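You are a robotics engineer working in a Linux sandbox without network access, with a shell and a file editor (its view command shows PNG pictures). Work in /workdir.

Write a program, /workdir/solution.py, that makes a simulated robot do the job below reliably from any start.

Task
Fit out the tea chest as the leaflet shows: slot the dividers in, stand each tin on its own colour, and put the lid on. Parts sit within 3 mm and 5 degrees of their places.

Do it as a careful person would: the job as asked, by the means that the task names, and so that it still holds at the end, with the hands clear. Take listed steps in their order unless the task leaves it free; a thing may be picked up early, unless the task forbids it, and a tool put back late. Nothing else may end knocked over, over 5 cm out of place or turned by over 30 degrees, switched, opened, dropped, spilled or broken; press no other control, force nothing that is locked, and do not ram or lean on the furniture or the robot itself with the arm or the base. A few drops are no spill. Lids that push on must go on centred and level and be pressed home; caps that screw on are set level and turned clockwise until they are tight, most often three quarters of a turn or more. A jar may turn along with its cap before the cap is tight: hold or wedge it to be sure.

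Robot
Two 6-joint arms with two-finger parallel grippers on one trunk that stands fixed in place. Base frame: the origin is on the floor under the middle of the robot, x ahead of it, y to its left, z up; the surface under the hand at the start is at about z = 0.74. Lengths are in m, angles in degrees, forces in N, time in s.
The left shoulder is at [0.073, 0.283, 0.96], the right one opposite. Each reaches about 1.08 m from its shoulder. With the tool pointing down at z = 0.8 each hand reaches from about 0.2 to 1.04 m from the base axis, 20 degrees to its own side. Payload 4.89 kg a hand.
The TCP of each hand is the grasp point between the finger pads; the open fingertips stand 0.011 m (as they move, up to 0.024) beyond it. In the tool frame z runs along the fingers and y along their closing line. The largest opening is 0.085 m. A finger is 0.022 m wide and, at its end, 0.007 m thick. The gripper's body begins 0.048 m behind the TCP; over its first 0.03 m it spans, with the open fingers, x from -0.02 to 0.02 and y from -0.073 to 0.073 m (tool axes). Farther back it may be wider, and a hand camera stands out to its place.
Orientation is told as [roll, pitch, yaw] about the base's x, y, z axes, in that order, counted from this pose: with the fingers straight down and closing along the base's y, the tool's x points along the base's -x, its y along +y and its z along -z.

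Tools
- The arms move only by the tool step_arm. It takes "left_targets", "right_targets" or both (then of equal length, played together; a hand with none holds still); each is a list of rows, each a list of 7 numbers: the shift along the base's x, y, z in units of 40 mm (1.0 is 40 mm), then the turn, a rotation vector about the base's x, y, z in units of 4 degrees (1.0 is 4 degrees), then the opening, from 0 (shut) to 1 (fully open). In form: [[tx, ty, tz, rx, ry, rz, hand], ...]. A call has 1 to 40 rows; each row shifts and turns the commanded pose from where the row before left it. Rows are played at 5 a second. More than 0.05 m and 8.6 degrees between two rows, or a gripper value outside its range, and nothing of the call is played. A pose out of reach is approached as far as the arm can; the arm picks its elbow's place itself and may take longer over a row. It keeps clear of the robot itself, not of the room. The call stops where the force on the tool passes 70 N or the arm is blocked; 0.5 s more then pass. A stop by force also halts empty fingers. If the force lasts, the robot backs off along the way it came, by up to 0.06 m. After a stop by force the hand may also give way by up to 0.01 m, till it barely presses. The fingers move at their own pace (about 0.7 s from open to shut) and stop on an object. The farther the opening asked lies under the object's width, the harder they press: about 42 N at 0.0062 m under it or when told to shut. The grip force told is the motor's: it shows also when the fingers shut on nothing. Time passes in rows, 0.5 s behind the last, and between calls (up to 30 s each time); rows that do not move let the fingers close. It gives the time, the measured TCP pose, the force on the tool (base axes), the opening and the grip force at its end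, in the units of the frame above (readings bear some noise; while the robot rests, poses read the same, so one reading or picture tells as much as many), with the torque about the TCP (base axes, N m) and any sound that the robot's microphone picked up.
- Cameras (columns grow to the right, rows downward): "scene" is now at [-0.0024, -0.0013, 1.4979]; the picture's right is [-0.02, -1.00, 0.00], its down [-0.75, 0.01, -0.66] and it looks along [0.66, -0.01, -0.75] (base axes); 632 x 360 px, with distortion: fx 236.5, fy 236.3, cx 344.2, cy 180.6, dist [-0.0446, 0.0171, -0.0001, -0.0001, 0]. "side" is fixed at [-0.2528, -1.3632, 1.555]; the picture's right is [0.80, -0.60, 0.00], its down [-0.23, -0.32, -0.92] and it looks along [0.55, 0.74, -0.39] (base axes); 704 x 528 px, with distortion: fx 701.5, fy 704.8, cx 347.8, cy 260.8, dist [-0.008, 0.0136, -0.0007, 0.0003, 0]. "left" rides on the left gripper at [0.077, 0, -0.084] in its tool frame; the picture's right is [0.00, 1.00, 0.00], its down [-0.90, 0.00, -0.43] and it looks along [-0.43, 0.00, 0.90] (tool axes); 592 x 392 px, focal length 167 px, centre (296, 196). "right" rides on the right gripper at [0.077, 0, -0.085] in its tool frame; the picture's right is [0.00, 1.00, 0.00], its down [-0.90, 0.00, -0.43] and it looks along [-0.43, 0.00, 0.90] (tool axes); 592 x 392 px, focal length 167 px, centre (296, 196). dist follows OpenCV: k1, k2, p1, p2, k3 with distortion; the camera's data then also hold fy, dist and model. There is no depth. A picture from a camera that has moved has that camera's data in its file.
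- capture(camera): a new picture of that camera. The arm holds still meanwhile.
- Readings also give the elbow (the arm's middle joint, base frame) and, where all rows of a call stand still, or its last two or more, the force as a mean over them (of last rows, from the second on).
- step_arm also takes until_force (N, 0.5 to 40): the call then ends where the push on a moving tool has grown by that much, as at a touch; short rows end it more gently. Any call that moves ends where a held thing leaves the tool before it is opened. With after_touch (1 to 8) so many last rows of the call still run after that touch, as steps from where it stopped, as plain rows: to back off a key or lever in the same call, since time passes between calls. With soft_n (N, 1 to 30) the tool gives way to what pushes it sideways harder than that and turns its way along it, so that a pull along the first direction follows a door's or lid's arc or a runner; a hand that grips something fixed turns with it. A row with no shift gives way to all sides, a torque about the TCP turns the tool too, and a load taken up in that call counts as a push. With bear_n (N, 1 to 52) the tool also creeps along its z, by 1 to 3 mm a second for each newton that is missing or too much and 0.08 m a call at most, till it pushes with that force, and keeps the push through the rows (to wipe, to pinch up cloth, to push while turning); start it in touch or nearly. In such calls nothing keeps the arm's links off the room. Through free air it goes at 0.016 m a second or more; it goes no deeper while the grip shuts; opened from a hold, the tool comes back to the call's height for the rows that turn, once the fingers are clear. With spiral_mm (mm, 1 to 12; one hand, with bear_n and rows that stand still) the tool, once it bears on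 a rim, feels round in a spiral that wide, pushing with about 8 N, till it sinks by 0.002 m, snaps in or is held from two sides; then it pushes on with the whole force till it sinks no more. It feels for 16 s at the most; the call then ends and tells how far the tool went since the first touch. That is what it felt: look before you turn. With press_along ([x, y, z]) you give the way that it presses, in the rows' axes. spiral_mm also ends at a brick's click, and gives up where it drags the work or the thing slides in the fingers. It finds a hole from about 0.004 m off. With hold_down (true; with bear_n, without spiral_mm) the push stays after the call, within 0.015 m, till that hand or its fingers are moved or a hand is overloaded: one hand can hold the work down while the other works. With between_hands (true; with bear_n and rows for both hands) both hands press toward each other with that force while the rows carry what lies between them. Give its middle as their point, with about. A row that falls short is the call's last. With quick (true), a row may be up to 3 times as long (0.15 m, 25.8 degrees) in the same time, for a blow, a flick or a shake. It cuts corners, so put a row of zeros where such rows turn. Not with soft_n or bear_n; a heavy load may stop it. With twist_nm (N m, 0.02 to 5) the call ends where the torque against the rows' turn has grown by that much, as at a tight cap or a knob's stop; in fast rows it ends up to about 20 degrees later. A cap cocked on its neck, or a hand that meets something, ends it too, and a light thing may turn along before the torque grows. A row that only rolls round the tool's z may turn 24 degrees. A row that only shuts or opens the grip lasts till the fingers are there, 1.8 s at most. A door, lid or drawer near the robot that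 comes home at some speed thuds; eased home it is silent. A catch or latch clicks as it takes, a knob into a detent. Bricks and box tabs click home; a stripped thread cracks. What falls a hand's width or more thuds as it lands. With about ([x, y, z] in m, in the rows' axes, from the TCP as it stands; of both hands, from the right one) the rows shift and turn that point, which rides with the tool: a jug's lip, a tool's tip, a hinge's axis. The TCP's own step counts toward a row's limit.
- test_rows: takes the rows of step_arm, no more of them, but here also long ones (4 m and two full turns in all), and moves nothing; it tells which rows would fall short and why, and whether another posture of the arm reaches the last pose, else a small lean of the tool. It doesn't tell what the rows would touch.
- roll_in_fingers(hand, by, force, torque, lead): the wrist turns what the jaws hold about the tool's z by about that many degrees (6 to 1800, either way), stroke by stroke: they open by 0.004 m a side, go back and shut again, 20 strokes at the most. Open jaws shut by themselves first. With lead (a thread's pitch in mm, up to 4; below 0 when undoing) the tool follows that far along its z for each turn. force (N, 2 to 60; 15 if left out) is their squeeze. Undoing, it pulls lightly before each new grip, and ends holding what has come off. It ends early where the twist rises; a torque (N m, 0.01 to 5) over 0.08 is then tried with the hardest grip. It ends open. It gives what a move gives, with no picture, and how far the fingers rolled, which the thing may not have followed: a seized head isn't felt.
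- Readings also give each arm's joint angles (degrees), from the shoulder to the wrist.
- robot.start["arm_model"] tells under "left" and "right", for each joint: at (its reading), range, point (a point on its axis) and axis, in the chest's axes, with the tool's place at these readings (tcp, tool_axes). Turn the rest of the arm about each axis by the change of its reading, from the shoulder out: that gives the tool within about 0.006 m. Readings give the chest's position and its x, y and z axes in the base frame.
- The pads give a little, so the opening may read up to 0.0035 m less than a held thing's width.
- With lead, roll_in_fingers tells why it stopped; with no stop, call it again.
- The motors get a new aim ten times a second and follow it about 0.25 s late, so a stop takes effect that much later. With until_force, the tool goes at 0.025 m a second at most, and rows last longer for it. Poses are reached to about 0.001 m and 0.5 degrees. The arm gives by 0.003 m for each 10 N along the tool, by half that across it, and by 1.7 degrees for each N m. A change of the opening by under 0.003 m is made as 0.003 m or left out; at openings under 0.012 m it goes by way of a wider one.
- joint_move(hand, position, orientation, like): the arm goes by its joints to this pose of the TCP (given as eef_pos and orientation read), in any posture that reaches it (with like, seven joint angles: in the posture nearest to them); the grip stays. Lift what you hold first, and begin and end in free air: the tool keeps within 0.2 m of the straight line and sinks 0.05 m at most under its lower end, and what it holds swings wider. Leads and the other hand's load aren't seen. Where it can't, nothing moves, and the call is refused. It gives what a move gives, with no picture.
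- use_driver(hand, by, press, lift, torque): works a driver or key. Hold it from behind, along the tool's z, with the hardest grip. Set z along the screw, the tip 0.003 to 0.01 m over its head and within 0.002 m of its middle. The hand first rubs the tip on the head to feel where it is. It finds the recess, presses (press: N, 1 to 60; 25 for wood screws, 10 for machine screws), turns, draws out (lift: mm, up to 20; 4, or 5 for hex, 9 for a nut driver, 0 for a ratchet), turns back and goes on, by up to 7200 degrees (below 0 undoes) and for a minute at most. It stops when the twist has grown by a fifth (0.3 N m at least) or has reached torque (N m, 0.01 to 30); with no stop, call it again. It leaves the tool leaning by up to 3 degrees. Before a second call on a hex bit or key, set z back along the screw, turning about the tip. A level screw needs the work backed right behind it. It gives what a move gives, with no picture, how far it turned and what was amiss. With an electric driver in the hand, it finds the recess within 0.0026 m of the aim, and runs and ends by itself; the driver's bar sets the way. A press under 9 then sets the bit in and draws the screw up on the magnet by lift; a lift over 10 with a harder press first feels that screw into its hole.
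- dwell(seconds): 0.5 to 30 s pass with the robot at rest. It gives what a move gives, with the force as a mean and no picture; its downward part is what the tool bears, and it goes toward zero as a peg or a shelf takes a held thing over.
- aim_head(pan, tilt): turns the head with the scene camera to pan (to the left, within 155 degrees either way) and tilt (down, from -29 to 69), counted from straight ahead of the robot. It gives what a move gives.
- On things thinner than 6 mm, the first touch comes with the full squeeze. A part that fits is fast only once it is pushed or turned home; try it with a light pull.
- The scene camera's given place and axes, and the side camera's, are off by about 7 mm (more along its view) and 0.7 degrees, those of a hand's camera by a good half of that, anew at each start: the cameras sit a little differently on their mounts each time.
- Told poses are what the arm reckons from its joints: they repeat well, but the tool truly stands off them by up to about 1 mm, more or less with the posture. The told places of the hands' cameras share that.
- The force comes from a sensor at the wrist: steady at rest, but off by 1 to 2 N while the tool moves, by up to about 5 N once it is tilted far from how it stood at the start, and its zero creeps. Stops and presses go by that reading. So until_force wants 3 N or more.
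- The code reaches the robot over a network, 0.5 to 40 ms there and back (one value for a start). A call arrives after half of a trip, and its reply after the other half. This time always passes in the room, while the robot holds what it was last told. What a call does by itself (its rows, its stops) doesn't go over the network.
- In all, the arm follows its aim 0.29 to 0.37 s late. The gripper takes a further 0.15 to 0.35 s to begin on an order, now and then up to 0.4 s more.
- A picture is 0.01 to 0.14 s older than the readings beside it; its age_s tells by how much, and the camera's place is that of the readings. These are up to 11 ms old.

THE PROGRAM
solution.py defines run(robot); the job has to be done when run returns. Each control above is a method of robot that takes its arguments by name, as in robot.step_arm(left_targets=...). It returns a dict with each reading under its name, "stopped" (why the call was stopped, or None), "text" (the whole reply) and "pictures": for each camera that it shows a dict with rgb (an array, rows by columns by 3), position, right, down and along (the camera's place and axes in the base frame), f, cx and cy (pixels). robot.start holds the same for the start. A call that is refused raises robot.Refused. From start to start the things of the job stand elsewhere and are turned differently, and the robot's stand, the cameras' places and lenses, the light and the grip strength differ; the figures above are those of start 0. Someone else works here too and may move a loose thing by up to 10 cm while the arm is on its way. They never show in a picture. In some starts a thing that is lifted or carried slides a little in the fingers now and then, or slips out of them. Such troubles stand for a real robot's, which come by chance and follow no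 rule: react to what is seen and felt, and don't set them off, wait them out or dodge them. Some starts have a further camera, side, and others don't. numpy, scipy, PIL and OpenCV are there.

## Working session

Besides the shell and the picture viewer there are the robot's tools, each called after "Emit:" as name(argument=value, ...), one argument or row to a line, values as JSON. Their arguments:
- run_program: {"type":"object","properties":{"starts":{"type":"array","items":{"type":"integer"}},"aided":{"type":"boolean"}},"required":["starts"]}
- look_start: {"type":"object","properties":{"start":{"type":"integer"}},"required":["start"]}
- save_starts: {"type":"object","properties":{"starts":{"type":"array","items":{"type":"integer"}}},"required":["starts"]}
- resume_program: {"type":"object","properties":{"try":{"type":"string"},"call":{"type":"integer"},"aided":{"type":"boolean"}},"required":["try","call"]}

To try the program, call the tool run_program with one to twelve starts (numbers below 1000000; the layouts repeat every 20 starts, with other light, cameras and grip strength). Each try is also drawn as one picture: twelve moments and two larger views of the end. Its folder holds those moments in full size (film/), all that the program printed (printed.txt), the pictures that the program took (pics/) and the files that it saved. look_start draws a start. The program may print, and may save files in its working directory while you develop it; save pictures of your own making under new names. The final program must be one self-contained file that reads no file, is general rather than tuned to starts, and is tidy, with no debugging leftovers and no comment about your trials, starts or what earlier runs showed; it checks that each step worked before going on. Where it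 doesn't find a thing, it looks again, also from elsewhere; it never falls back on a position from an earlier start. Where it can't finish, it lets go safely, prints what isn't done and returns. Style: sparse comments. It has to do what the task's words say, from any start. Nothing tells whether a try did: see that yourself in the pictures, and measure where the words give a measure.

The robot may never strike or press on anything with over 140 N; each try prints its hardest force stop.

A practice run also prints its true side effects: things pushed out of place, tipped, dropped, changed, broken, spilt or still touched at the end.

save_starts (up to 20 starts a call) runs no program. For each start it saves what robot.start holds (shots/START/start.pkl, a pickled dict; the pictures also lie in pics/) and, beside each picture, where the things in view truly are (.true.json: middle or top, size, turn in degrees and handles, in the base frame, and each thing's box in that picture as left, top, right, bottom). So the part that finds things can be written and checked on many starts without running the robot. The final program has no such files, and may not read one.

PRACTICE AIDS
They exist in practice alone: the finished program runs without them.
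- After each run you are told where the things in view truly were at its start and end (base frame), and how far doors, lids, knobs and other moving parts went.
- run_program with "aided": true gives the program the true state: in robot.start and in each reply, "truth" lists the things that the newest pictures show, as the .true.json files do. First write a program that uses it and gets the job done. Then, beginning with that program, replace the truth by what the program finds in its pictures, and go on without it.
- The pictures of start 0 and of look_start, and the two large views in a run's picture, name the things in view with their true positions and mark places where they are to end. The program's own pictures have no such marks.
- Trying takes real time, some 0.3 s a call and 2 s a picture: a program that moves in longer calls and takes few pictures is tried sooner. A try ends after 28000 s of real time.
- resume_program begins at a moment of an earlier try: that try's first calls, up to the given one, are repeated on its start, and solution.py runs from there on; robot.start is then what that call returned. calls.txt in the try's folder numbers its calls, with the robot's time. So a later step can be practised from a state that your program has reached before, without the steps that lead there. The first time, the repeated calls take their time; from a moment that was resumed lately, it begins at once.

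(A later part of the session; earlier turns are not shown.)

```bash
cd /workdir && cat src/g_arm.py && sed -n 1,330p src/h_job.py
```

```text
# ---------------------------------------------------------------- the arms

MAX_OPENING = 0.085
CAMERA = Pose(-0.077, 0, 0.084)
RESOLUTION = np.array([0.00045] * 3 + [0.3] * 3)


def tip_depth(opening):
    """How far the fingertips stand beyond the TCP."""
    return 0.024 - 0.013 * (opening / MAX_OPENING) ** 2.7


def hand_points(opening):
    """Points on the lower faces of fingers, linkage, body and camera."""
    half, tip = opening / 2, -tip_depth(opening)
    faces = [((-0.011, 0.011), (half, half + 0.007), tip), ((-0.011, 0.011), (half, half + 0.013), tip + 0.009),
             ((-0.013, 0.013), (half, half + 0.022), 0.022), ((-0.02, 0.02), (0, 0.073), 0.048),
             ((-0.04, 0.04), (0, 0.045), 0.09), ((-0.105, -0.05), (0, 0.04), 0.065)]
    return np.array([(x, side * y, z) for xs, ys, z in faces for side in (-1, 1)
                     for x in np.linspace(*xs, 4) for y in np.linspace(*ys, 4)])


def eye_at(eye):
    """The pose of the hand that puts its camera at this pose."""
    return eye * ~CAMERA


class Setback(Trouble):
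    """Something that another attempt may get past."""


class Slip(Setback):
    """What the hand held has left it."""


class Arm:
    def __init__(self, robot, side):
        self.robot, self.side = robot, side
        self.mount, self.gain, self.table = np.zeros(6), 1.0, TABLE_Z
        self.read(robot.start)
        self.aim, self.asked_opening = self.pose, MAX_OPENING
        self.load = self.taken_at = None
        self.lead = np.zeros(3)

    def read(self, reply):
        self.pose = Pose(*reply[self.side + "_eef_pos"], *reply[self.side + "_orientation"][::-1])
        self.opening = reply[self.side + "_width"]

    def path(self, stops, stride):
        """Poses from the present aim through the stops, a row apart."""
        poses = [self.aim]
        for stop in stops:
            change = stop.values - poses[-1].values
            count = max(np.linalg.norm(change[:3]) / stride, np.linalg.norm(change[3:]) / min(stride * 500, 7.5), 1)
            poses += [Pose(*values) for values in np.linspace(poses[-1].values, stop.values, int(np.ceil(count)) + 1)[1:]]
        return poses

    def play(self, poses, **options):
        """Goes through the poses; tells why it was stopped, if it was."""
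        for first in range(0, len(poses) - 1, 40):
            part = poses[first:first + 41]
            rows = [[*((b.place - a.place) / 0.04).tolist(),
                     *(Rotation.from_matrix(b.axes @ a.axes.T).as_rotvec(degrees=True) / 4).tolist(),
                     self.asked_opening / MAX_OPENING] for a, b in zip(part, part[1:])]
            reply = self.robot.step_arm(**{self.side + "_targets": rows}, **options)
            self.read(reply)
            stopped = reply["stopped"] or ""
            self.aim = self.pose if stopped else part[-1]
            if "row's line" in stopped:
                line = np.vstack([np.linspace(a.values, b.values, 20) for a, b in zip(part, part[1:])])
                gaps = (line - self.pose.values) * [1, 1, 1, 0.001, 0.001, 0.001]
                self.aim = Pose(*line[np.linalg.norm(gaps, axis=1).argmin()])
            if self.load and ("left the tool" in stopped or self.opening < self.load / 2):
                self.load = None
                raise Slip(f"a part slipped out of the {self.side} hand")
            if stopped:
                return stopped
        return None

    def move(self, *stops, stride=None, rest=2):
        """Goes through the stops in free air. Resting at the last, it also makes up for any drift of the aim."""
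        stride = stride or (0.016 if self.load else 0.03)
        for _ in range(3):
            stopped = self.play(self.path(stops + stops[-1:] * rest, stride))
            if stopped and "left the tool" in stopped:
                continue
            if stopped:
                raise Setback(f"the {self.side} arm was stopped: {stopped}")
            miss = self.pose.values - self.aim.values
            miss[3] = wrap(miss[3])
            if np.linalg.norm(miss[:3]) > 0.006:
                self.aim = Pose(*self.aim.values + miss)
                raise Setback(f"the {self.side} arm fell short of its aim")
            if not rest:
                return
            drift = miss - np.clip(miss, -RESOLUTION, RESOLUTION)
            self.aim, stops = Pose(*self.aim.values + drift), stops[-1:]
            if (np.abs(drift) < 0.6 * RESOLUTION).all():
                return

    def feel(self, *stops, force, stride=0.004):
        """Goes slowly through the stops until it meets this force; tells whether it did."""
        return bool(self.play(self.path(stops, stride), until_force=force))

    def travel(self, stop, height):
        """Goes to a pose, crossing over at no less than this height."""
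        stops = [stop]
        if stop.apart(self.aim) > 0.012 or abs(stop.yaw - self.aim.yaw) > 8:
            if stop.z < height:
                stops.insert(0, stop.but(z=height))
            if self.aim.z < height - 0.003:
                stops.insert(0, self.aim.but(z=height))
        self.move(*stops)

    def set_opening(self, opening):
        self.asked_opening, self.load = float(opening), None
        self.play([self.aim] * 4)

    def grip(self, width, tolerance):
        """Shuts the fingers; tells whether they hold something of this width, and opens them again if not."""
        before = self.asked_opening
        self.set_opening(0)
        if abs(self.opening - width) > tolerance:
            self.set_opening(before)
            return False
        self.load, self.taken_at = self.opening, self.aim
        return True

    def look(self):
        picture = self.robot.capture(camera=self.side)["pictures"][self.side]
        return View(picture, self.mount, self.gain, self.opening)


# ---------------------------------------------------------------- the job

CARRY, DIVIDER_CARRY = 0.078, 0.06
FINGER_HALF_WIDTH, FINGER_THICKNESS, TIP_THICKNESS = 0.011, 0.013, 0.007
WRIST = (0, 0, 0.242)
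# The forearm passes left of the wrist, and a window sill stands out from the wall.
WRIST_TO_WALL = 0.238
MAX_YAW = 125
# The leaflet leans back from no less than this far behind the chest's middle.
LEAFLET_GAP = 0.175
PINCH_OPENING = 0.04
TIN_OPENING, CELL_OPENING, TIN_PLAY = 0.056, 0.052, 0.012


def finger_room(hand, opening, tins):
    """The least gap between the fingers and the tins, seen from above."""
    if not tins:
        return 1.0
    level = np.abs(Pose(hand.x, hand.y, yaw=hand.yaw).local([tin.place for tin in tins]))
    along = np.maximum(level[:, 0] - FINGER_HALF_WIDTH - 0.0003 * abs(hand.pitch), 0)
    across = np.maximum(level[:, 1] - opening / 2 - FINGER_THICKNESS, 0)
    return np.hypot(along, across).min() - TIN_RADIUS


def agree(one, other, distance, angle):
    return one.apart(other) < distance and abs(wrap(one.yaw - other.yaw)) < angle


def turned_like(pose, other):
    """The pose, by half turns as near to the other's yaw as may be."""
    return pose.but(yaw=other.yaw + wrap(pose.yaw - other.yaw, 180))


class Job:
    def __init__(self, robot):
        self.robot = robot
        self.left, self.right = Arm(robot, "left"), Arm(robot, "right")
        self.arm, self.wall = self.left, None
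        self.chest = self.lid = self.lid_rest = None
        self.names, self.tins = {}, {}
        self.standing, self.stray = [], None
        self.slots, self.teas, self.closed = [], [], False

    # ------------------------------------------------------------ getting about

    @property
    def table(self):
        return self.arm.table

    def park(self, arm):
        arm.asked_opening = MAX_OPENING
        y = 0.3 if arm is self.left else -0.33
        arm.travel(Pose(0.47, y, self.table + 0.27), self.table + 0.16)

    def work_with(self, arm):
        if arm is not self.arm:
            self.park(self.arm)
        self.arm, self.chest = arm, self.chest.but(z=arm.table)

    def look_from(self, eye):
        hand = eye_at(eye)
        if self.arm is self.left and self.wall:
            hand = hand.but(y=hand.y - max(hand.world(WRIST)[1] + WRIST_TO_WALL - self.wall, 0))
        self.arm.travel(hand, min(hand.z, self.table + 0.12))
        return self.arm.look()

    def withdraw(self):
        """Sets what the hand holds back where it was taken, and rises clear of everything."""
        arm = self.arm
        if arm.load:
            arm.travel(arm.taken_at.raised(0.05), arm.taken_at.z + CARRY)
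            arm.feel(arm.taken_at.raised(-0.01), force=6)
        if not arm.asked_opening:
            arm.set_opening(arm.opening + 0.01)
        arm.move(arm.aim.but(z=max(arm.aim.z, self.table + 0.14)), stride=0.02, rest=0)

    # ------------------------------------------------------------ the chest

    def chest_box(self):
        return box(self.chest, *CHEST_HALF, RIM)

    def see_chest(self, view, others=(), slack=0.0):
        """Whether the view shows the chest; notes its pose, unless that has changed by less than the slack."""
        pose, support = fit_pose([view], chest_model(self.slots, self.teas, others), self.chest)
        log("chest", pose, support)
        if support > 0.6 and not agree(pose, self.chest, slack, slack * 500):
            self.chest = pose
        return support > 0.6

    def find_chest(self):
        tag("find chest")
        for dx, dy, height in ((-0.07, 0, 0.26), (-0.12, 0, 0.36), (0, 0.1, 0.32), (0, -0.1, 0.32)):
            view = self.look_from(Pose(self.chest.x + dx, self.chest.y + dy, self.table + height))
            pose, score = search_chest(view, self.chest, 0.16, self.teas)
            log("NOTE search chest", pose, score)
            if score > 0.6:
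                self.chest = pose
                if self.see_chest(view):
                    return
        raise Setback("the chest isn't to be seen")

    def hover(self, place, load=lambda hand: (), slack=0.0):
        """Brings the hand to place(), a pose that follows the chest, and makes sure of the chest from there."""
        for found in (False, True):
            self.arm.travel(place(), place().z)
            view = self.arm.look()
            if self.see_chest(view, load(self.arm.pose), slack) or found:
                return view
            self.find_chest()

    def look_down_on_chest(self):
        return self.hover(lambda: eye_at(self.chest.but(yaw=wrap(self.chest.yaw, 90)) * Pose(-0.01, 0, 0.24)))

    def calibrate(self):
        """Finds how the hand's camera sits, from five views of the empty chest."""
        tag("calib")
        views, chests = [], []
        for back, height, yaw, pitch in ((0.06, 0.22, 0, 0), (0.06, 0.18, 70, 0), (0, 0.22, 0, 15),
                                         (0.06, 0.18, -70, 0), (0.11, 0.15, 0, -22)):
            view = self.look_from(self.chest.but(yaw=yaw) * Pose(-back, 0, height, pitch=pitch))
            view.remount(np.zeros(6))
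            self.chest, score = search_chest(view, self.chest, 0.14)
            views.append(view)
            chests.append(fit_pose([view], chest_model(), self.chest, ("x", "y", "z", "yaw"))[0])
        mount, chest, support = calibrate(views, chests)
        log("mount", mount, chest, support)
        if support < 0.8:
            raise Setback("the views of the chest don't agree")
        self.arm.mount, self.arm.gain, self.arm.table = mount, white_balance(views, chest), chest.z
        self.chest = chest
        self.names = self.names or read_patches(views, chest)

    # ------------------------------------------------------------ dividers

    def right_views(self):
        for x, dy, height in ((0.53, -0.25, 0.28), (0.63, -0.25, 0.3), (0.45, -0.1, 0.3), (0.55, -0.4, 0.3)):
            self.arm.asked_opening = MAX_OPENING
            eye = Pose(x, self.chest.y + dy, self.table + height)
            yield self.look_from(eye), Pose(x + 0.08, eye.y, self.table + TRAY_FLOOR)

    def see_lid(self, view, near, avoid=()):
        pose, score = search_lid(view, near, 0.2, avoid)
        pose, support = fit_pose([view], lid_model, pose)
        log("lid", pose, score, support)
        if score > 0.35 and support > 0.5:
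            self.lid = pose
        return score > 0.35 and support > 0.5

    def lid_boxes(self):
        return [box(self.lid, *LID_HALF, LID_HEIGHT)] if self.lid else []

    def see_dividers(self, view, near, kind):
        """The standing dividers of this kind that a view shows outside the chest."""
        avoid, found, least = [self.chest_box()] + self.lid_boxes(), [], 0.45
        for _ in range(sum(slot[0] == kind for slot in SLOTS if slot not in self.slots)):
            pose, score = search_divider(view, kind, near, 0.2, avoid + [divider_box(other, kind) for other in found])
            log("search divider", kind, pose, score)
            if score > least:
                found.append(fit_pose([view], divider_model(kind), pose, ("y", "yaw"), (3, 2))[0])
                least = 0.85 * score
        return found

    def find_divider(self, kind):
        """The standing divider of this kind that is nearest to the chest; notes where the others stand."""
        tag("find divider", kind)
        for view, near in self.right_views():
            self.see_lid(view, near, [self.chest_box()])
            seen = {wood: self.see_dividers(view, near, wood) for wood in DIVIDER_LENGTH}
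            if seen[kind]:
                nearest = min(seen[kind], key=self.chest.apart)
                self.standing = [divider_box(pose, wood) for wood in seen for pose in seen[wood] if pose is not nearest]
                return nearest
        raise Setback(f"no {kind} divider is to be seen")

    def measure_divider(self, kind, divider):
        """Looks at a standing divider from close above."""
        self.arm.asked_opening = 0.014
        for _ in range(3):
            self.arm.travel(divider.raised(0.075), self.table + 0.11)
            view = self.arm.look()
            divider, support = fit_pose([view], divider_model(kind), divider, ("y", "yaw"))
            shifted, clearness = find_end(view, kind, divider)
            log("divider", shifted, support, clearness)
            if support < 0.45 or clearness < 0.025 or kind_of(view, divider) != kind:
                break
            divider = shifted if clearness > 0.06 or shifted.apart(divider) < 0.005 else divider
            if divider.apart(self.arm.pose) < 0.012:
                return divider
        raise Setback(f"the {kind} divider isn't where it was seen")

    def lid_side(self, divider):
        """1 or -1 if the lid is close to the divider's left or right, else 0."""
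        if self.lid is None:
            return 0
        outline = divider.local(self.lid.world(edge_rectangle(0 * UP, LID_HALF, count=100, part=1)[:, :3]))
        gap = min(outline[np.abs(outline[:, 0]) < 0.015, 1], key=abs, default=1.0)
        log("gap", gap)
        return np.sign(gap) if abs(gap) < 0.025 else 0

    def nudge_lid(self, divider, side):
        """Slides the lid aside with a fingertip, to make room for the finger next to the divider."""
        arm = self.arm
        arm.asked_opening = 0.004
        start = divider.but(z=self.lid.z + LID_HEIGHT - 0.004 + tip_depth(0.004))
        arm.move(start.raised(0.008))
        if not arm.feel(start, force=6):
            arm.feel(start * Pose(y=side * (0.0205 - 0.002 - TIP_THICKNESS)), force=8, stride=0.002)
        arm.move(start.raised(0.002), stride=0.004, rest=0)

    def take_divider(self, kind):
        """Returns the divider's pose in the hand."""
        arm, divider = self.arm, self.find_divider(kind)
        tag("divider pre", kind)
        divider = self.measure_divider(kind, divider)
        side = self.lid_side(divider)
        if side:
            self.nudge_lid(divider, side)
            divider = self.measure_divider(kind, divider)
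            arm.set_opening(0.01)
        grasp = divider.raised(DIVIDER_HEIGHT + 0.004)
        aside = grasp * Pose(y=-side * 0.001)
        arm.move(aside.raised(0.034))
        if arm.feel(aside.raised(0.012), grasp, force=8):
            raise Setback(f"the fingers met something beside the {kind} divider")
        if not arm.grip(DIVIDER_THICKNESS, 0.0025):
            raise Setback(f"the fingers missed the {kind} divider")
        held = ~arm.pose * divider
        arm.move(grasp.raised(0.02), stride=0.007, rest=0)
        return Pose(held.x, 0, held.z)

    def divider_at(self, slot, held, inward=0.0, height=0.0, pitch=0.0):
        """The hand's pose that has the divider's near lower corner so far from its home."""
        home, half = slot_pose(self.chest, slot), DIVIDER_LENGTH[slot[0]] / 2
        return home.but(yaw=wrap(home.yaw, 180)) * Pose(inward - half, 0, height, pitch=pitch) * Pose(half) * ~held

    def level_divider(self, slot, held):
        """Rests the divider on the chest's wall, which levels it in the fingers and tells how low it hangs."""
        arm, (kind, x, y, yaw) = self.arm, slot
        wall = min(((kind, *(side * np.sign([x, y]) * np.add(LINER_HALF, LIP_HALF) / 2), yaw) for side in (-1, 1)),
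                   key=lambda wall: slot_pose(self.chest, wall).apart(arm.pose))
        tag("divider level", kind)
        self.hover(lambda: self.divider_at(wall, held, height=DIVIDER_CARRY - FLOOR), lambda hand: [divider_box(hand * held, kind)])
        rest = self.divider_at(wall, held, height=RIM - FLOOR)
        if not arm.feel(rest.raised(-0.012), force=10, stride=0.003):
            raise Setback(f"the {kind} divider didn't come to rest on the chest's wall")
        log("hangs", rest.z - arm.pose.z)
        return held.raised(rest.z - arm.pose.z)

    def ease_home(self, home):
        """Jiggles a divider that has caught at a crossing; tells whether it is home."""
        arm = self.arm
        for x, y in ((-1, 0), (1, 0), (0, -1), (0, 1)):
            log("short of home", arm.pose.z - home.z)
            if not 0.0025 < arm.pose.z - home.z < 0.02:
                break
            aside = home * Pose(0.0012 * x, 0.0012 * y)
            arm.move(aside.but(z=arm.pose.z + 0.005), stride=0.004, rest=1)
            arm.feel(aside.raised(0.008), home.raised(-0.005), force=12, stride=0.002)
        return arm.pose.z - home.z <= 0.0025

    def insert_divider(self, slot, held):
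        """The near end goes in first; the far end is then drawn back over the rim till it drops into its slot."""
        arm, kind, depth = self.arm, slot[0], RIM - FLOOR
        for _ in range(3):
            held = self.level_divider(slot, held)
            tag("divider hover", kind)
            arm.move(arm.aim.raised(0.012), stride=0.008, rest=0)
            view = self.hover(lambda: self.divider_at(slot, held, -0.018, depth + 0.012),
                              lambda hand: [divider_box(hand * held, kind)], 0.0015)
            seen, clearness = find_end(view, kind, arm.pose * held, 0.014)
            log("in hand", ~arm.pose * seen, held, clearness)
            if clearness > 0.06:
                held = ~arm.pose * seen
            arm.move(self.divider_at(slot, held, 0.0015, depth + 0.005, -3), stride=0.012)
            way = ((0.0015, depth - 0.005, -3), (0.0015, depth - 0.005, -1), (-0.0005, depth - 0.0052, -0.7),
                   (-0.002, depth - 0.0055, -0.5), (0, depth - 0.008), (0, depth - 0.018), (0, -0.005))
            arm.feel(*(self.divider_at(slot, held, *stop) for stop in way), force=12, stride=0.0015)
            if self.ease_home(self.divider_at(slot, held)):
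                arm.set_opening(0.014)
                arm.move(arm.aim.but(z=self.table + 0.11), rest=0)
                return
            log("NOTE divider not home")
            arm.move(arm.aim.but(z=self.table + DIVIDER_CARRY - held.z), stride=0.005)
        raise Setback(f"the {kind} divider doesn't go into its slots")

    def slot_is_filled(self, slot):
        tag("divider check", slot[0])
        for turn in (45, -45):
            view = self.look_from(self.chest.but(yaw=wrap(self.chest.yaw, 90) + turn) * Pose(-0.09, 0, 0.19))
            home = slot_pose(self.chest, slot)
            pose, support = fit_pose([view], divider_model(slot[0], True), home, ("y", "yaw"), (3, 2))
            log("slot", slot, ~home * pose, support)
            if support > 0.5 and agree(pose, home, 0.0025, 2):
                return True
        return False

    def fit_divider(self, slot):
        """After a setback, a divider that may have fallen is looked for first."""
        kind = slot[0]
        self.work_with(self.right)
        try:
            held = self.stray and self.take_lying(kind)
            self.insert_divider(slot, held or self.take_divider(kind))
            if not self.slot_is_filled(slot):
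                raise Setback(f"the {kind} divider doesn't show in its slots")
        except Slip:
            self.stray = Pose(*(self.arm.pose.place + self.arm.taken_at.place) / 2)
            raise
        except Setback:
            self.stray = self.stray or self.chest.but(y=self.chest.y - 0.13)
            raise
        self.slots.append(slot)
        self.stray = None

    # ------------------------------------------------------------ a divider that has fallen

    def solids(self):
        chest = walls(self.chest, CHEST_HALF, 0.014, RIM) + chest_boxes(self.chest, self.slots, self.teas)
        return chest + self.lid_boxes() + self.standing

    def floor_box(self):
        return box(Pose(z=self.table - 0.1), 2, 2, 0.1)

    def leaflet_box(self, thing):
        foot = Pose(max(thing.x + 0.045, self.chest.x + LEAFLET_GAP), 0, self.table, pitch=20)
        return box(foot * Pose(0.5), 0.5, 2, 2)

    def measure_lying(self, kind):
        """The pose, with y toward its top, of a divider that lies near where one strayed, or None."""
        tag("lying", kind)
```

```bash
cd /workdir && sed -n 330,840p src/h_job.py
```

```text
        tag("lying", kind)
        self.arm.asked_opening = MAX_OPENING
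        near = Pose(self.stray.x, min(self.stray.y, 0.12), self.table)
        views = [self.look_from(Pose(near.x + dx, near.y + dy, near.z + 0.24, yaw))
                 for dx, dy, yaw in ((0, 0.09, -90), (-0.06, -0.09, 0), (-0.07, 0.02, 0), (0, -0.06, 90))]
        lying, score = fit_lying(views, kind, near, self.solids())
        lying, notches = best_of([(pose, notches_show(views, kind, pose, self.solids()))
                                  for pose in (lying, lying * Pose(yaw=180))])
        log("NOTE lying", lying, score, notches)
        if score < 0.3 or notches < 0.08:
            return None
        self.stray = lying
        return lying if kind == "long" else lying * Pose(yaw=180)

    def plan_pinch(self, lying):
        """The hand's pose that takes a lying divider by its edges toward one end, or None if there is no room."""
        plans, boxes = [], self.solids() + [self.leaflet_box(lying)]
        for side, along, turn in itertools.product((-1, 1), np.arange(0.052, 0.08, 0.006), (0, 180)):
            hand = lying * Pose(side * along, 0, tip_depth(PINCH_OPENING) - 0.001, turn)
            hand, points = hand.but(yaw=wrap(hand.yaw)), hand.world(hand_points(PINCH_OPENING))
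            gap = clearance(points, boxes)
            if abs(hand.yaw) <= MAX_YAW and gap > 0.001 and clearance(points, [self.floor_box()]) > -0.001:
                plans.append((hand, min(gap, 0.012) - along / 10 - hand.x / 100 - abs(hand.yaw) / 1e5))
        return best_of(plans)[0] if plans else None

    def pinch(self, hand):
        """Tells whether the fingers got down beside the divider's edges; if so, it is in the hand."""
        arm = self.arm
        arm.asked_opening = PINCH_OPENING
        arm.travel(hand * Pose(z=0.045), self.table + 0.13)
        if arm.feel(hand * Pose(z=-0.005), force=4, stride=0.003):
            high = (~hand * arm.pose).z
            log("NOTE pinch touch", high)
            if high > 0.002:
                arm.move(hand * Pose(z=0.06), stride=0.015, rest=0)
                return False
            arm.move(hand * Pose(z=high + 0.001), rest=1)
        if not arm.grip(DIVIDER_HEIGHT - 0.001, 0.004):
            raise Setback("the fingers missed the lying divider")
        return True

    def drag(self, lying):
        """Slides a divider with the fingertips: aside if it lies above the tray's rim, or else out toward the robot."""
        arm, level = self.arm, Pose(*lying.place, wrap(lying.yaw, 180))
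        aside = [level * Pose(y=y) for y in (0.018, -0.018) if lying.z > self.table + 0.013]
        aside = [goal for goal in aside if self.plan_pinch(lying.but(x=goal.x, y=goal.y))]
        goal = aside[0] if aside else level * Pose(-np.clip(level.x - 0.38, 0.02, 0.12))
        log("NOTE drag", level, goal)
        hand = level.but(yaw=wrap(level.yaw + 90, 180)).raised(DIVIDER_THICKNESS / 2 + tip_depth(0.03))
        arm.asked_opening = 0.03
        arm.travel(hand.raised(0.045), self.table + 0.13)
        if arm.feel(hand.raised(-0.008), force=5, stride=0.003):
            arm.feel(arm.aim.but(x=goal.x, y=goal.y), force=10)
        arm.move(arm.aim.raised(0.05), stride=0.015, rest=0)
        self.stray = goal

    def hand_over(self, held):
        """The left hand takes the divider from the right, by its faces and from its top; returns its pose there."""
        giver, taker = self.right, self.left
        lying = Pose(0.42, self.chest.y - 0.04, self.table + 0.11, yaw=-20, roll=45)
        hand, grasp = lying * ~held, lying * Pose(roll=-90) * Pose(z=DIVIDER_HEIGHT / 2 + 0.004)
        hand = hand.but(yaw=wrap(hand.yaw - 70) + 70)
        giver.move(giver.aim.raised(0.02), stride=0.007, rest=0)
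        giver.travel(hand, self.table + 0.13)
        taker.asked_opening = 0.03
        taker.travel(grasp * Pose(z=0.06), self.table + 0.16)
        if taker.feel(grasp, force=6) or not taker.grip(DIVIDER_THICKNESS, 0.003):
            taker.move(grasp * Pose(z=0.06), stride=0.015, rest=0)
            self.park(taker)
            raise Setback("the left hand didn't get hold of the divider")
        giver.set_opening(0.05)
        giver.move(hand * Pose(z=0.06), stride=0.015, rest=0)
        self.work_with(taker)
        taker.taken_at = Pose(0.38, lying.y, self.table + DIVIDER_HEIGHT + 0.004)
        self.stray = taker.taken_at
        return Pose(z=-DIVIDER_HEIGHT - 0.004)

    def take_lying(self, kind):
        """Returns the pose in the left hand of a divider that lay or leant, or None if none does."""
        for _ in range(5):
            lying = self.measure_lying(kind)
            if lying is None:
                return None
            hand = self.plan_pinch(lying)
            log("NOTE pinch", hand)
            if hand and self.pinch(hand):
                return self.hand_over((~hand * lying).but(z=(~self.arm.pose * lying).z))
            self.drag(lying)
        raise Setback(f"there is no room for the fingers beside the {kind} divider")

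    # ------------------------------------------------------------ tins

    def note_tins(self, view, near, half):
        """Notes the tins that a view shows outside the chest."""
        for tin in search_discs(view, near.but(z=self.table + 0.003), half):
            if outside(tin.place, [self.chest_box()]):
                tea, tin, match = identify(view, tin, self.names)
                if tea not in self.teas and match > (0.65 if tea in self.tins else 0.45):
                    self.tins[tea] = tin

    def survey_tins(self, tea):
        """Looks about till the tin shows upright; returns the views."""
        tag("tin survey")
        self.arm.asked_opening, views = MAX_OPENING, []
        for x, y, height in ((0.58, 0.26, 0.36), (0.68, 0.26, 0.3), (0.55, 0, 0.36), (0.42, 0.2, 0.32)):
            eye = Pose(x, self.chest.y + y, self.table + height)
            views.append(self.look_from(eye))
            self.note_tins(views[-1], eye.but(x=x + 0.05), 0.3)
            if tea in self.tins:
                break
        return views

    def see_tin(self, view, tea, near, half):
        """The pose of this tea's tin, if the view shows it standing near there."""
        for tin in search_discs(view, near, half) + [near]:
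            if tea in teas_like(top_colour(view, tin)):
                tin, support = fit_pose([view], tin_model, tin, ("x", "y"), (3, 2, 2))
                read, tin, match = identify(view, tin, self.names)
                log("tin", tea, read, tin, support, match)
                if read == tea and support > 0.5 and match > 0.75:
                    return tin
        return None

    def look_at_tin(self, tea, tin):
        """The tin's pose and a view from straight above it, if it stands near this pose."""
        tag("tin first", tea)
        self.arm.asked_opening = TIN_OPENING
        for _ in range(3):
            if tin is None:
                break
            view, near = self.look_from(tin.but(yaw=-90).raised(0.205)), tin
            self.note_tins(view, near, 0.13)
            tin = self.see_tin(view, tea, near, 0.11)
            if tin and tin.apart(near) < 0.015:
                self.tins[tea] = tin
                return tin, view
        return None

    def find_tin(self, tea):
        """Looks where the tin was seen last, then all about, then for its paint alone, in case it has fallen."""
        found = self.look_at_tin(tea, self.tins.get(tea))
        if found:
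            return found
        last = self.tins.pop(tea, Pose(0.62, self.chest.y + 0.25))
        views = self.survey_tins(tea)
        found = self.look_at_tin(tea, self.tins.get(tea))
        if found:
            return found
        blot = search_paint(views, tea, self.chest, last.but(z=self.table + TIN_RADIUS))
        log("NOTE blot", blot)
        if blot:
            found = self.look_at_tin(tea, blot.but(z=self.table)) or self.look_at_tin(tea, self.raise_tin(tea, blot))
        if found:
            return found
        raise Setback(f"the {tea} tin isn't to be seen standing")

    def tins_beside(self, tin):
        return [other for tea, other in self.tins.items() if tea not in self.teas and 0.038 < other.apart(tin) < 0.2]

    def plan_grip(self, tea, tin):
        """The hand's pose at the tin and its turn on the way to the cell, with room for the fingers and the forearm."""
        cell = cell_pose(self.chest, tea)
        placed = [cell_pose(self.chest, other) for other in self.teas]
        others = placed + self.tins_beside(tin)
        best, best_cost = None, np.inf
        for pitch in (0, 6, -6, 12, -12, 18, -18, 25, -25):
            for yaw in range(-MAX_YAW, MAX_YAW + 1, 5):
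                grasp = Pose(tin.x, tin.y, tin.z + TIN_HEIGHT + 0.005 + 0.00015 * abs(pitch), yaw, pitch)
                cost = abs(pitch) * 3 + abs(yaw) / 4 + 5e4 * max(0.005 - finger_room(grasp, TIN_OPENING, others), 0)
                if grasp.world(WRIST)[1] > self.wall - WRIST_TO_WALL:
                    continue
                for left_over in (0, 20, -20, 45, -45, 90, -90):
                    if cost + 10 * abs(left_over) >= best_cost:
                        break
                    release = cell.but(yaw=wrap(yaw + cell.yaw - tin.yaw + left_over), pitch=pitch)
                    total = cost + 10 * abs(left_over) + abs(release.yaw) / 4
                    total += 2e5 * max(0.003 - finger_room(release, CELL_OPENING, placed), 0)
                    if abs(release.yaw) <= MAX_YAW and total < best_cost:
                        best, best_cost = (grasp, release.yaw - yaw), total
        if best is None:
            raise Trouble(f"the {tea} tin stands too near the wall")
        log("grip", *best, best_cost)
        return best

    def grip_tin(self, tea, grasp):
        self.arm.move(grasp.raised(0.026), rest=1)
        if self.arm.feel(grasp, force=6):
            raise Setback(f"the fingers met something beside the {tea} tin")
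        if not self.arm.grip(2 * TIN_RADIUS - 0.001, 0.004):
            raise Setback(f"the fingers missed the {tea} tin")

    def release_tin(self, tea, release):
        """Lowers the held tin to the floor of its cell and lets go; returns the hand's pose there."""
        arm = self.arm
        arm.feel(release.raised(0.002), force=5, stride=0.005)
        if arm.pose.z - release.z > 0.02:
            raise Setback(f"the {tea} tin doesn't go into its cell")
        arm.move(release.but(z=arm.pose.z + 0.001))
        arm.feel(arm.aim.raised(-0.012), force=4, stride=0.002)
        log("short of home", arm.pose.z - release.z)
        released = arm.pose.but(z=release.z)
        arm.set_opening(CELL_OPENING)
        arm.move(arm.aim.raised(0.03), stride=0.015, rest=0)
        return released

    def move_tin(self, tea):
        """Takes the tin from where it stands to its cell; returns the pose in which the hand let go."""
        arm, (tin, above) = self.arm, self.find_tin(tea)
        grasp, spin = self.plan_grip(tea, tin)
        tag("tin pre", tea)
        arm.travel(grasp.raised(0.032), self.table + 0.105)
        view = arm.look()
        again = self.see_tin(view, tea, tin, 0.11)
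        if again is None or not agree(again, tin, 0.006, 5):
            if again:
                self.tins[tea] = again
            raise Setback(f"the {tea} tin has been moved")
        grip = ~tin * grasp
        tin, support = fit_pose([above, view], tin_model, tin, ("x", "y", "z"), (3, 2, 2))
        log("tin joint", tin, support)
        self.grip_tin(tea, tin * grip)
        held = (~arm.pose * tin).but(y=0)
        turn = tin.yaw + spin - self.chest.yaw

        def release():
            return Pose(*arm.lead) * cell_pose(self.chest, tea) * Pose(yaw=turn) * ~held

        tag("tin hover", tea)
        self.hover(lambda: release().raised(CARRY - FLOOR), lambda hand: tin_boxes(hand * held), 0.002)
        arm.move(release().raised(0.066))
        return self.release_tin(tea, release())

    def stand_tin(self, tea):
        """Stands the tin in its cell, then takes it again just as it was let go till it is in the middle."""
        self.teas = [other for other in self.teas if other != tea]
        hand = self.move_tin(tea)
        self.teas.append(tea)
        self.tins[tea] = cell_pose(self.chest, tea)
        for limit, trust in ((0.0016, 0.4), (0.0016, 0), (0.002, 0), (0.0024, 0)):
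            tag("tin check", tea)
            view, cell = self.look_down_on_chest(), cell_pose(self.chest, tea)
            tin = self.see_tin(view, tea, cell, 0.012)
            log("check", tea, tin and (~cell * tin).but(yaw=wrap(tin.yaw - cell.yaw)))
            if tin and agree(tin, cell, 0.0035, 2):
                self.arm.lead += trust * (cell.place - tin.place)
            if tin and agree(tin, cell, limit, limit * 1600):
                return
            if tin is None or not agree(tin, cell, 0.005, 10):
                break
            self.arm.travel(hand.raised(0.03), self.table + 0.105)
            self.grip_tin(tea, hand)
            held = ~self.arm.pose * tin.but(yaw=cell.yaw + wrap(tin.yaw - cell.yaw))
            self.arm.move(hand.raised(0.004), stride=0.004, rest=0)
            hand = self.release_tin(tea, cell * ~held)
        self.tins[tea] = tin or cell
        raise Setback(f"the {tea} tin isn't in the middle of its cell")

    def misplaced_tins(self):
        tag("tin audit")
        view, misplaced = self.look_down_on_chest(), []
        for tea in TEAS:
            cell = cell_pose(self.chest, tea)
            tin = self.see_tin(view, tea, cell, 0.012)
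            log("audit", tea, tin and (~cell * tin).but(yaw=wrap(tin.yaw - cell.yaw)))
            if tin is None or not agree(tin, cell, 0.0026, 4.5):
                self.tins[tea] = tin or cell
                misplaced.append(tea)
        return misplaced

    # ------------------------------------------------------------ a tin that has fallen

    def measure_fallen(self, tea, near):
        """The tin's pose, from views all round a place."""
        tag("fallen", tea)
        self.arm.asked_opening = MAX_OPENING
        views = [self.look_from(Pose(min(near.x + dx, 0.76), near.y + dy, self.table + 0.21, yaw))
                 for dx, dy, yaw in ((-0.06, -0.06, 0), (0.02, -0.09, 0), (0.08, 0.04, -90), (0, 0, -90), (-0.08, 0.05, -90))]
        self.note_tins(views[3], near, 0.13)
        tin, score = fit_fallen(views, tea, self.chest, near)
        ends = [(end, band_shows(views, end)) for end in (tin, tin * Pose(roll=180))]
        log("NOTE fallen", tin, score, ends[0][1], ends[1][1])
        if score < 0.25 and best_of(ends)[1] < 5:
            raise Setback(f"the {tea} tin isn't to be seen")
        self.tins[tea] = Pose(tin.x, tin.y, self.table + 0.003)
        return best_of(ends)[0]

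    def plan_turn(self, tin, room):
        """How to take a fallen tin and set it down on bare table: the hand's two poses and the width in between."""
        floor = self.floor_box()
        boxes = self.solids() + [floor, self.leaflet_box(tin)]
        boxes += [part for other in self.tins_beside(tin) for part in tin_boxes(other)]
        plans = []
        for grip, width in tin_grips():
            hand = Pose.of(tin.world(grip.place), tin.axes @ grip.axes, 0)
            steep = tin.apart(room) < 0.05 and abs(hand.yaw + 90) < 30
            if (abs(hand.yaw) > MAX_YAW or abs(hand.roll) > 20 or not (-43 < hand.pitch < 53 if steep else abs(hand.pitch) < 26)
                    or hand.world(WRIST)[1] > self.wall - WRIST_TO_WALL):
                continue
            release, points = set_down(~grip, room), hand_points(width + TIN_PLAY)
            gap = min(clearance(hand.world(points), boxes), clearance(release.world(points), [floor]))
            merit = 60 * (release * ~grip).axes[2, 2] + 2e4 * min(gap, 0.005) + 1e3 * min(gap, 0.012)
            merit -= 800 * np.linalg.norm(grip.place) + 0.004 * (hand.pitch ** 2 + release.pitch ** 2) + abs(hand.roll)
            plans.append((hand, release, width, gap, merit - abs(hand.yaw - release.yaw) / 30))
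        if not plans or best_of(plans)[3] < -0.003:
            raise Trouble("there is no room for the fingers beside it")
        log("NOTE turn", *best_of(plans))
        return best_of(plans)[:3]

    def raise_tin(self, tea, near):
        """Carries a tin that lies or leans to bare table and turns it there till it stands; returns that place."""
        arm = self.arm
        tag("room")
        room, free = search_room(self.look_from(Pose(0.34, 0.12, self.table + 0.3)), self.table)
        log("NOTE room", room, free)
        for _ in range(4):
            tin = self.measure_fallen(tea, near)
            if tin.apart(room) < 0.05 and tin.axes[2, 2] > 0.9:
                break
            hand, release, width = self.plan_turn(tin, room)
            arm.asked_opening = width + TIN_PLAY
            arm.travel(hand.raised(0.06), self.table + 0.15)
            if arm.feel(hand, force=7) and arm.pose.z - hand.z > 0.005:
                raise Setback(f"the fingers met something beside the {tea} tin")
            if not arm.grip(width - 0.001, 0.005):
                raise Setback(f"the fingers missed the {tea} tin")
            self.tins[tea] = room
            height = max(hand.z + 0.05, self.table + 0.13)
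            arm.move(hand.but(z=height), release.but(z=height), release.raised(0.015))
            arm.feel(release.raised(-0.01), force=5, stride=0.003)
            arm.set_opening(width + TIN_PLAY)
            arm.move(arm.aim.but(z=height), stride=0.015, rest=0)
            near = room.raised(TIN_RADIUS)
            if (release * ~hand * tin).axes[2, 2] > 0.9:
                break
        return room

    # ------------------------------------------------------------ the lid

    def find_lid(self):
        """Notes the lid's pose, be it on its tray or on the chest; returns a view from above it."""
        tag("find lid")
        for view, near in self.right_views():
            rough, score = best_of([search_lid(view, near, 0.2, [self.chest_box()]),
                                    search_lid(view, self.chest.raised(RIM), 0.2)])
            log("rough lid", rough, score)
            if score < 0.25:
                continue
            view = self.look_from(Pose(rough.x - 0.05, rough.y, rough.z + 0.26))
            guesses = [search_lid(view, rough.but(z=self.table + level), 0.05)[0] for level in (TRAY_FLOOR, 0.025, 0.045)]
            lid, support = measure_lid([view], guesses + [guess * Pose(yaw=90) for guess in guesses])
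            log("lid", lid, support)
            if support > 0.7:
                self.lid = lid
                return view
        raise Setback("the lid isn't to be seen")

    def take_lid(self, above, goal):
        """Takes the lid by its knob, with the wrist's turn toward the goal shared out; returns its pose in the hand."""
        arm = self.arm
        grip = Pose(z=KNOB_TOP + 0.003, yaw=-wrap(goal.yaw - self.lid.yaw, 180) / 2 - self.lid.yaw)
        arm.asked_opening = 0.05
        tag("lid pre")
        arm.travel((self.lid * grip).raised(0.035), self.table + 0.15)
        lid, support = measure_lid([above, arm.look()], [self.lid])
        log("lid", lid, support)
        if support < 0.65:
            raise Setback("the lid has been moved")
        arm.move(lid * grip.raised(0.026), rest=1)
        if arm.feel(lid * grip, force=6):
            raise Setback("the fingers met something beside the knob")
        if not arm.grip(0.023, 0.006):
            raise Setback("the fingers missed the knob")
        held = ~arm.pose * lid
        arm.move(arm.aim.raised(0.02), stride=0.007, rest=0)
        return held

    def lower_lid(self, hand, force):
        arm = self.arm
        arm.move(hand.raised(0.035), stride=0.01)
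        arm.feel(hand.raised(-0.01), force=force, stride=0.003)
        log("short of home", arm.pose.z - hand.z)
        arm.set_opening(0.05)
        arm.move(arm.aim.raised(0.04), stride=0.015, rest=0)

    def lid_is_home(self):
        """Presses on the knob, whose height tells whether the lid is down all round."""
        arm, seat = self.arm, turned_like(self.chest, self.lid).raised(SHOULDER)
        log("check lid", ~seat * self.lid)
        if not agree(self.lid, seat, 0.003, 2):
            return False
        knob = Pose(self.lid.x, self.lid.y, seat.z + KNOB_TOP + tip_depth(0))
        arm.asked_opening = 0.004
        arm.move(knob.raised(0.025))
        arm.feel(knob.raised(-0.008), force=15, stride=0.003)
        high = arm.pose.z - knob.z
        log("NOTE knob", high)
        arm.move(knob.raised(0.05), rest=0)
        return abs(high) < 0.0025

    def put_lid_on(self):
        arm, above = self.arm, self.find_lid()
        self.lid_rest = self.lid_rest or self.lid
        held = self.take_lid(above, self.chest)

        def seat():
            return turned_like(self.chest, arm.pose * held).raised(SHOULDER)

        tag("lid hover")
        for _ in range(3):
            view = self.hover(lambda: seat().but(z=self.table + CARRY) * ~held, lambda hand: lid_walls(hand * held), 0.003)
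            expected = arm.pose * held
            lid, support = measure_lid([view], [expected * Pose(yaw=turn) for turn in (0, -12, 12)])
            log("in hand", ~expected * lid, support)
            if support < 0.6:
                raise Setback("the lid isn't to be seen in the hand")
            held = ~arm.pose * lid
            if agree(lid, expected, 0.003, 2):
                break
        self.lower_lid(seat() * ~held, 20)
        tag("lid check")
        view = self.look_from(Pose(self.chest.x - 0.06, self.chest.y, self.table + 0.26))
        self.lid, support = measure_lid([view], [self.chest.raised(SHOULDER)])
        if support < 0.7 or not self.lid_is_home():
            raise Setback("the lid doesn't sit home")

    def close_chest(self):
        """After a mishap, the lid is laid back where it lay, so that the tins can be seen to first."""
        self.work_with(self.right)
        if self.lid_rest:
            above = self.find_lid()
            if self.lid_is_home():
                return
            if self.lid.apart(self.lid_rest) > 0.05:
                held = self.take_lid(above, self.lid_rest)
                hand = turned_like(self.lid_rest, self.arm.pose * held) * ~held
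                self.arm.travel(hand.raised(0.04), self.table + CARRY + 0.02 - held.z)
                self.lower_lid(hand, 6)
            self.stand_tins([])
            self.work_with(self.right)
        self.look_down_on_chest()
        self.put_lid_on()

    # ------------------------------------------------------------ all of it

    def attempt(self, step, *arguments):
        for _ in range(5):
            try:
                return step(*arguments)
            except Setback as setback:
                log("SETBACK", setback)
                last = setback
                self.withdraw()
                if isinstance(setback, Slip):
                    tag("slip")
                    self.arm.asked_opening = MAX_OPENING
                    self.arm.move(self.arm.aim.but(z=self.table + 0.2))
                    self.arm.look()
        raise Trouble(last)

    def get_ready(self):
        self.chest = search_chest(View(self.robot.start["pictures"]["scene"]), Pose(0.62, 0, self.table), 0.3)[0]
        self.left.move(self.left.aim.but(y=min(self.left.aim.y, 0.3)), rest=0)
        self.park(self.right)
        self.attempt(self.calibrate)
        self.wall, clearness = search_wall(self.look_from(Pose(0.55, 0.3, self.table + 0.33)), self.table)
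        log("wall", self.wall, clearness)
        self.work_with(self.right)
        self.attempt(self.calibrate)

    def stand_tins(self, misplaced):
        self.work_with(self.left)
        self.attempt(self.look_down_on_chest)
        for _ in range(3):
            for tea in misplaced:
                try:
                    self.attempt(self.stand_tin, tea)
                except Trouble as trouble:
                    print(f"The {tea} tin has to wait: {trouble}.")
                    self.withdraw()
            misplaced = self.attempt(self.misplaced_tins)
            if not misplaced:
                return
        self.teas = [tea for tea in self.teas if tea not in misplaced]
        raise Trouble("not all tins stay in their places")

    def run(self):
        self.get_ready()
        for slot in SLOTS:
            self.attempt(self.fit_divider, slot)
        self.stand_tins(list(TEAS))
        self.attempt(self.close_chest)
        self.closed = True
        self.park(self.right)

    def give_up(self, reason):
        left_over = [f"a {slot[0]} divider" for slot in SLOTS if slot not in self.slots]
        left_over += [f"the {tea} tin" for tea in TEAS if tea not in self.teas] + ["the lid"] * (not self.closed)
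        print(f"Stopped: {reason}. Not in place: {', '.join(left_over) or 'nothing'}.")
        try:
            self.withdraw()
            self.park(self.arm)
        except (Trouble, self.robot.Refused) as trouble:
            print(f"The hand isn't clear: {trouble}.")


def run(robot):
    job = Job(robot)
    try:
        job.run()
    except (Trouble, robot.Refused) as trouble:
        job.give_up(trouble)
```

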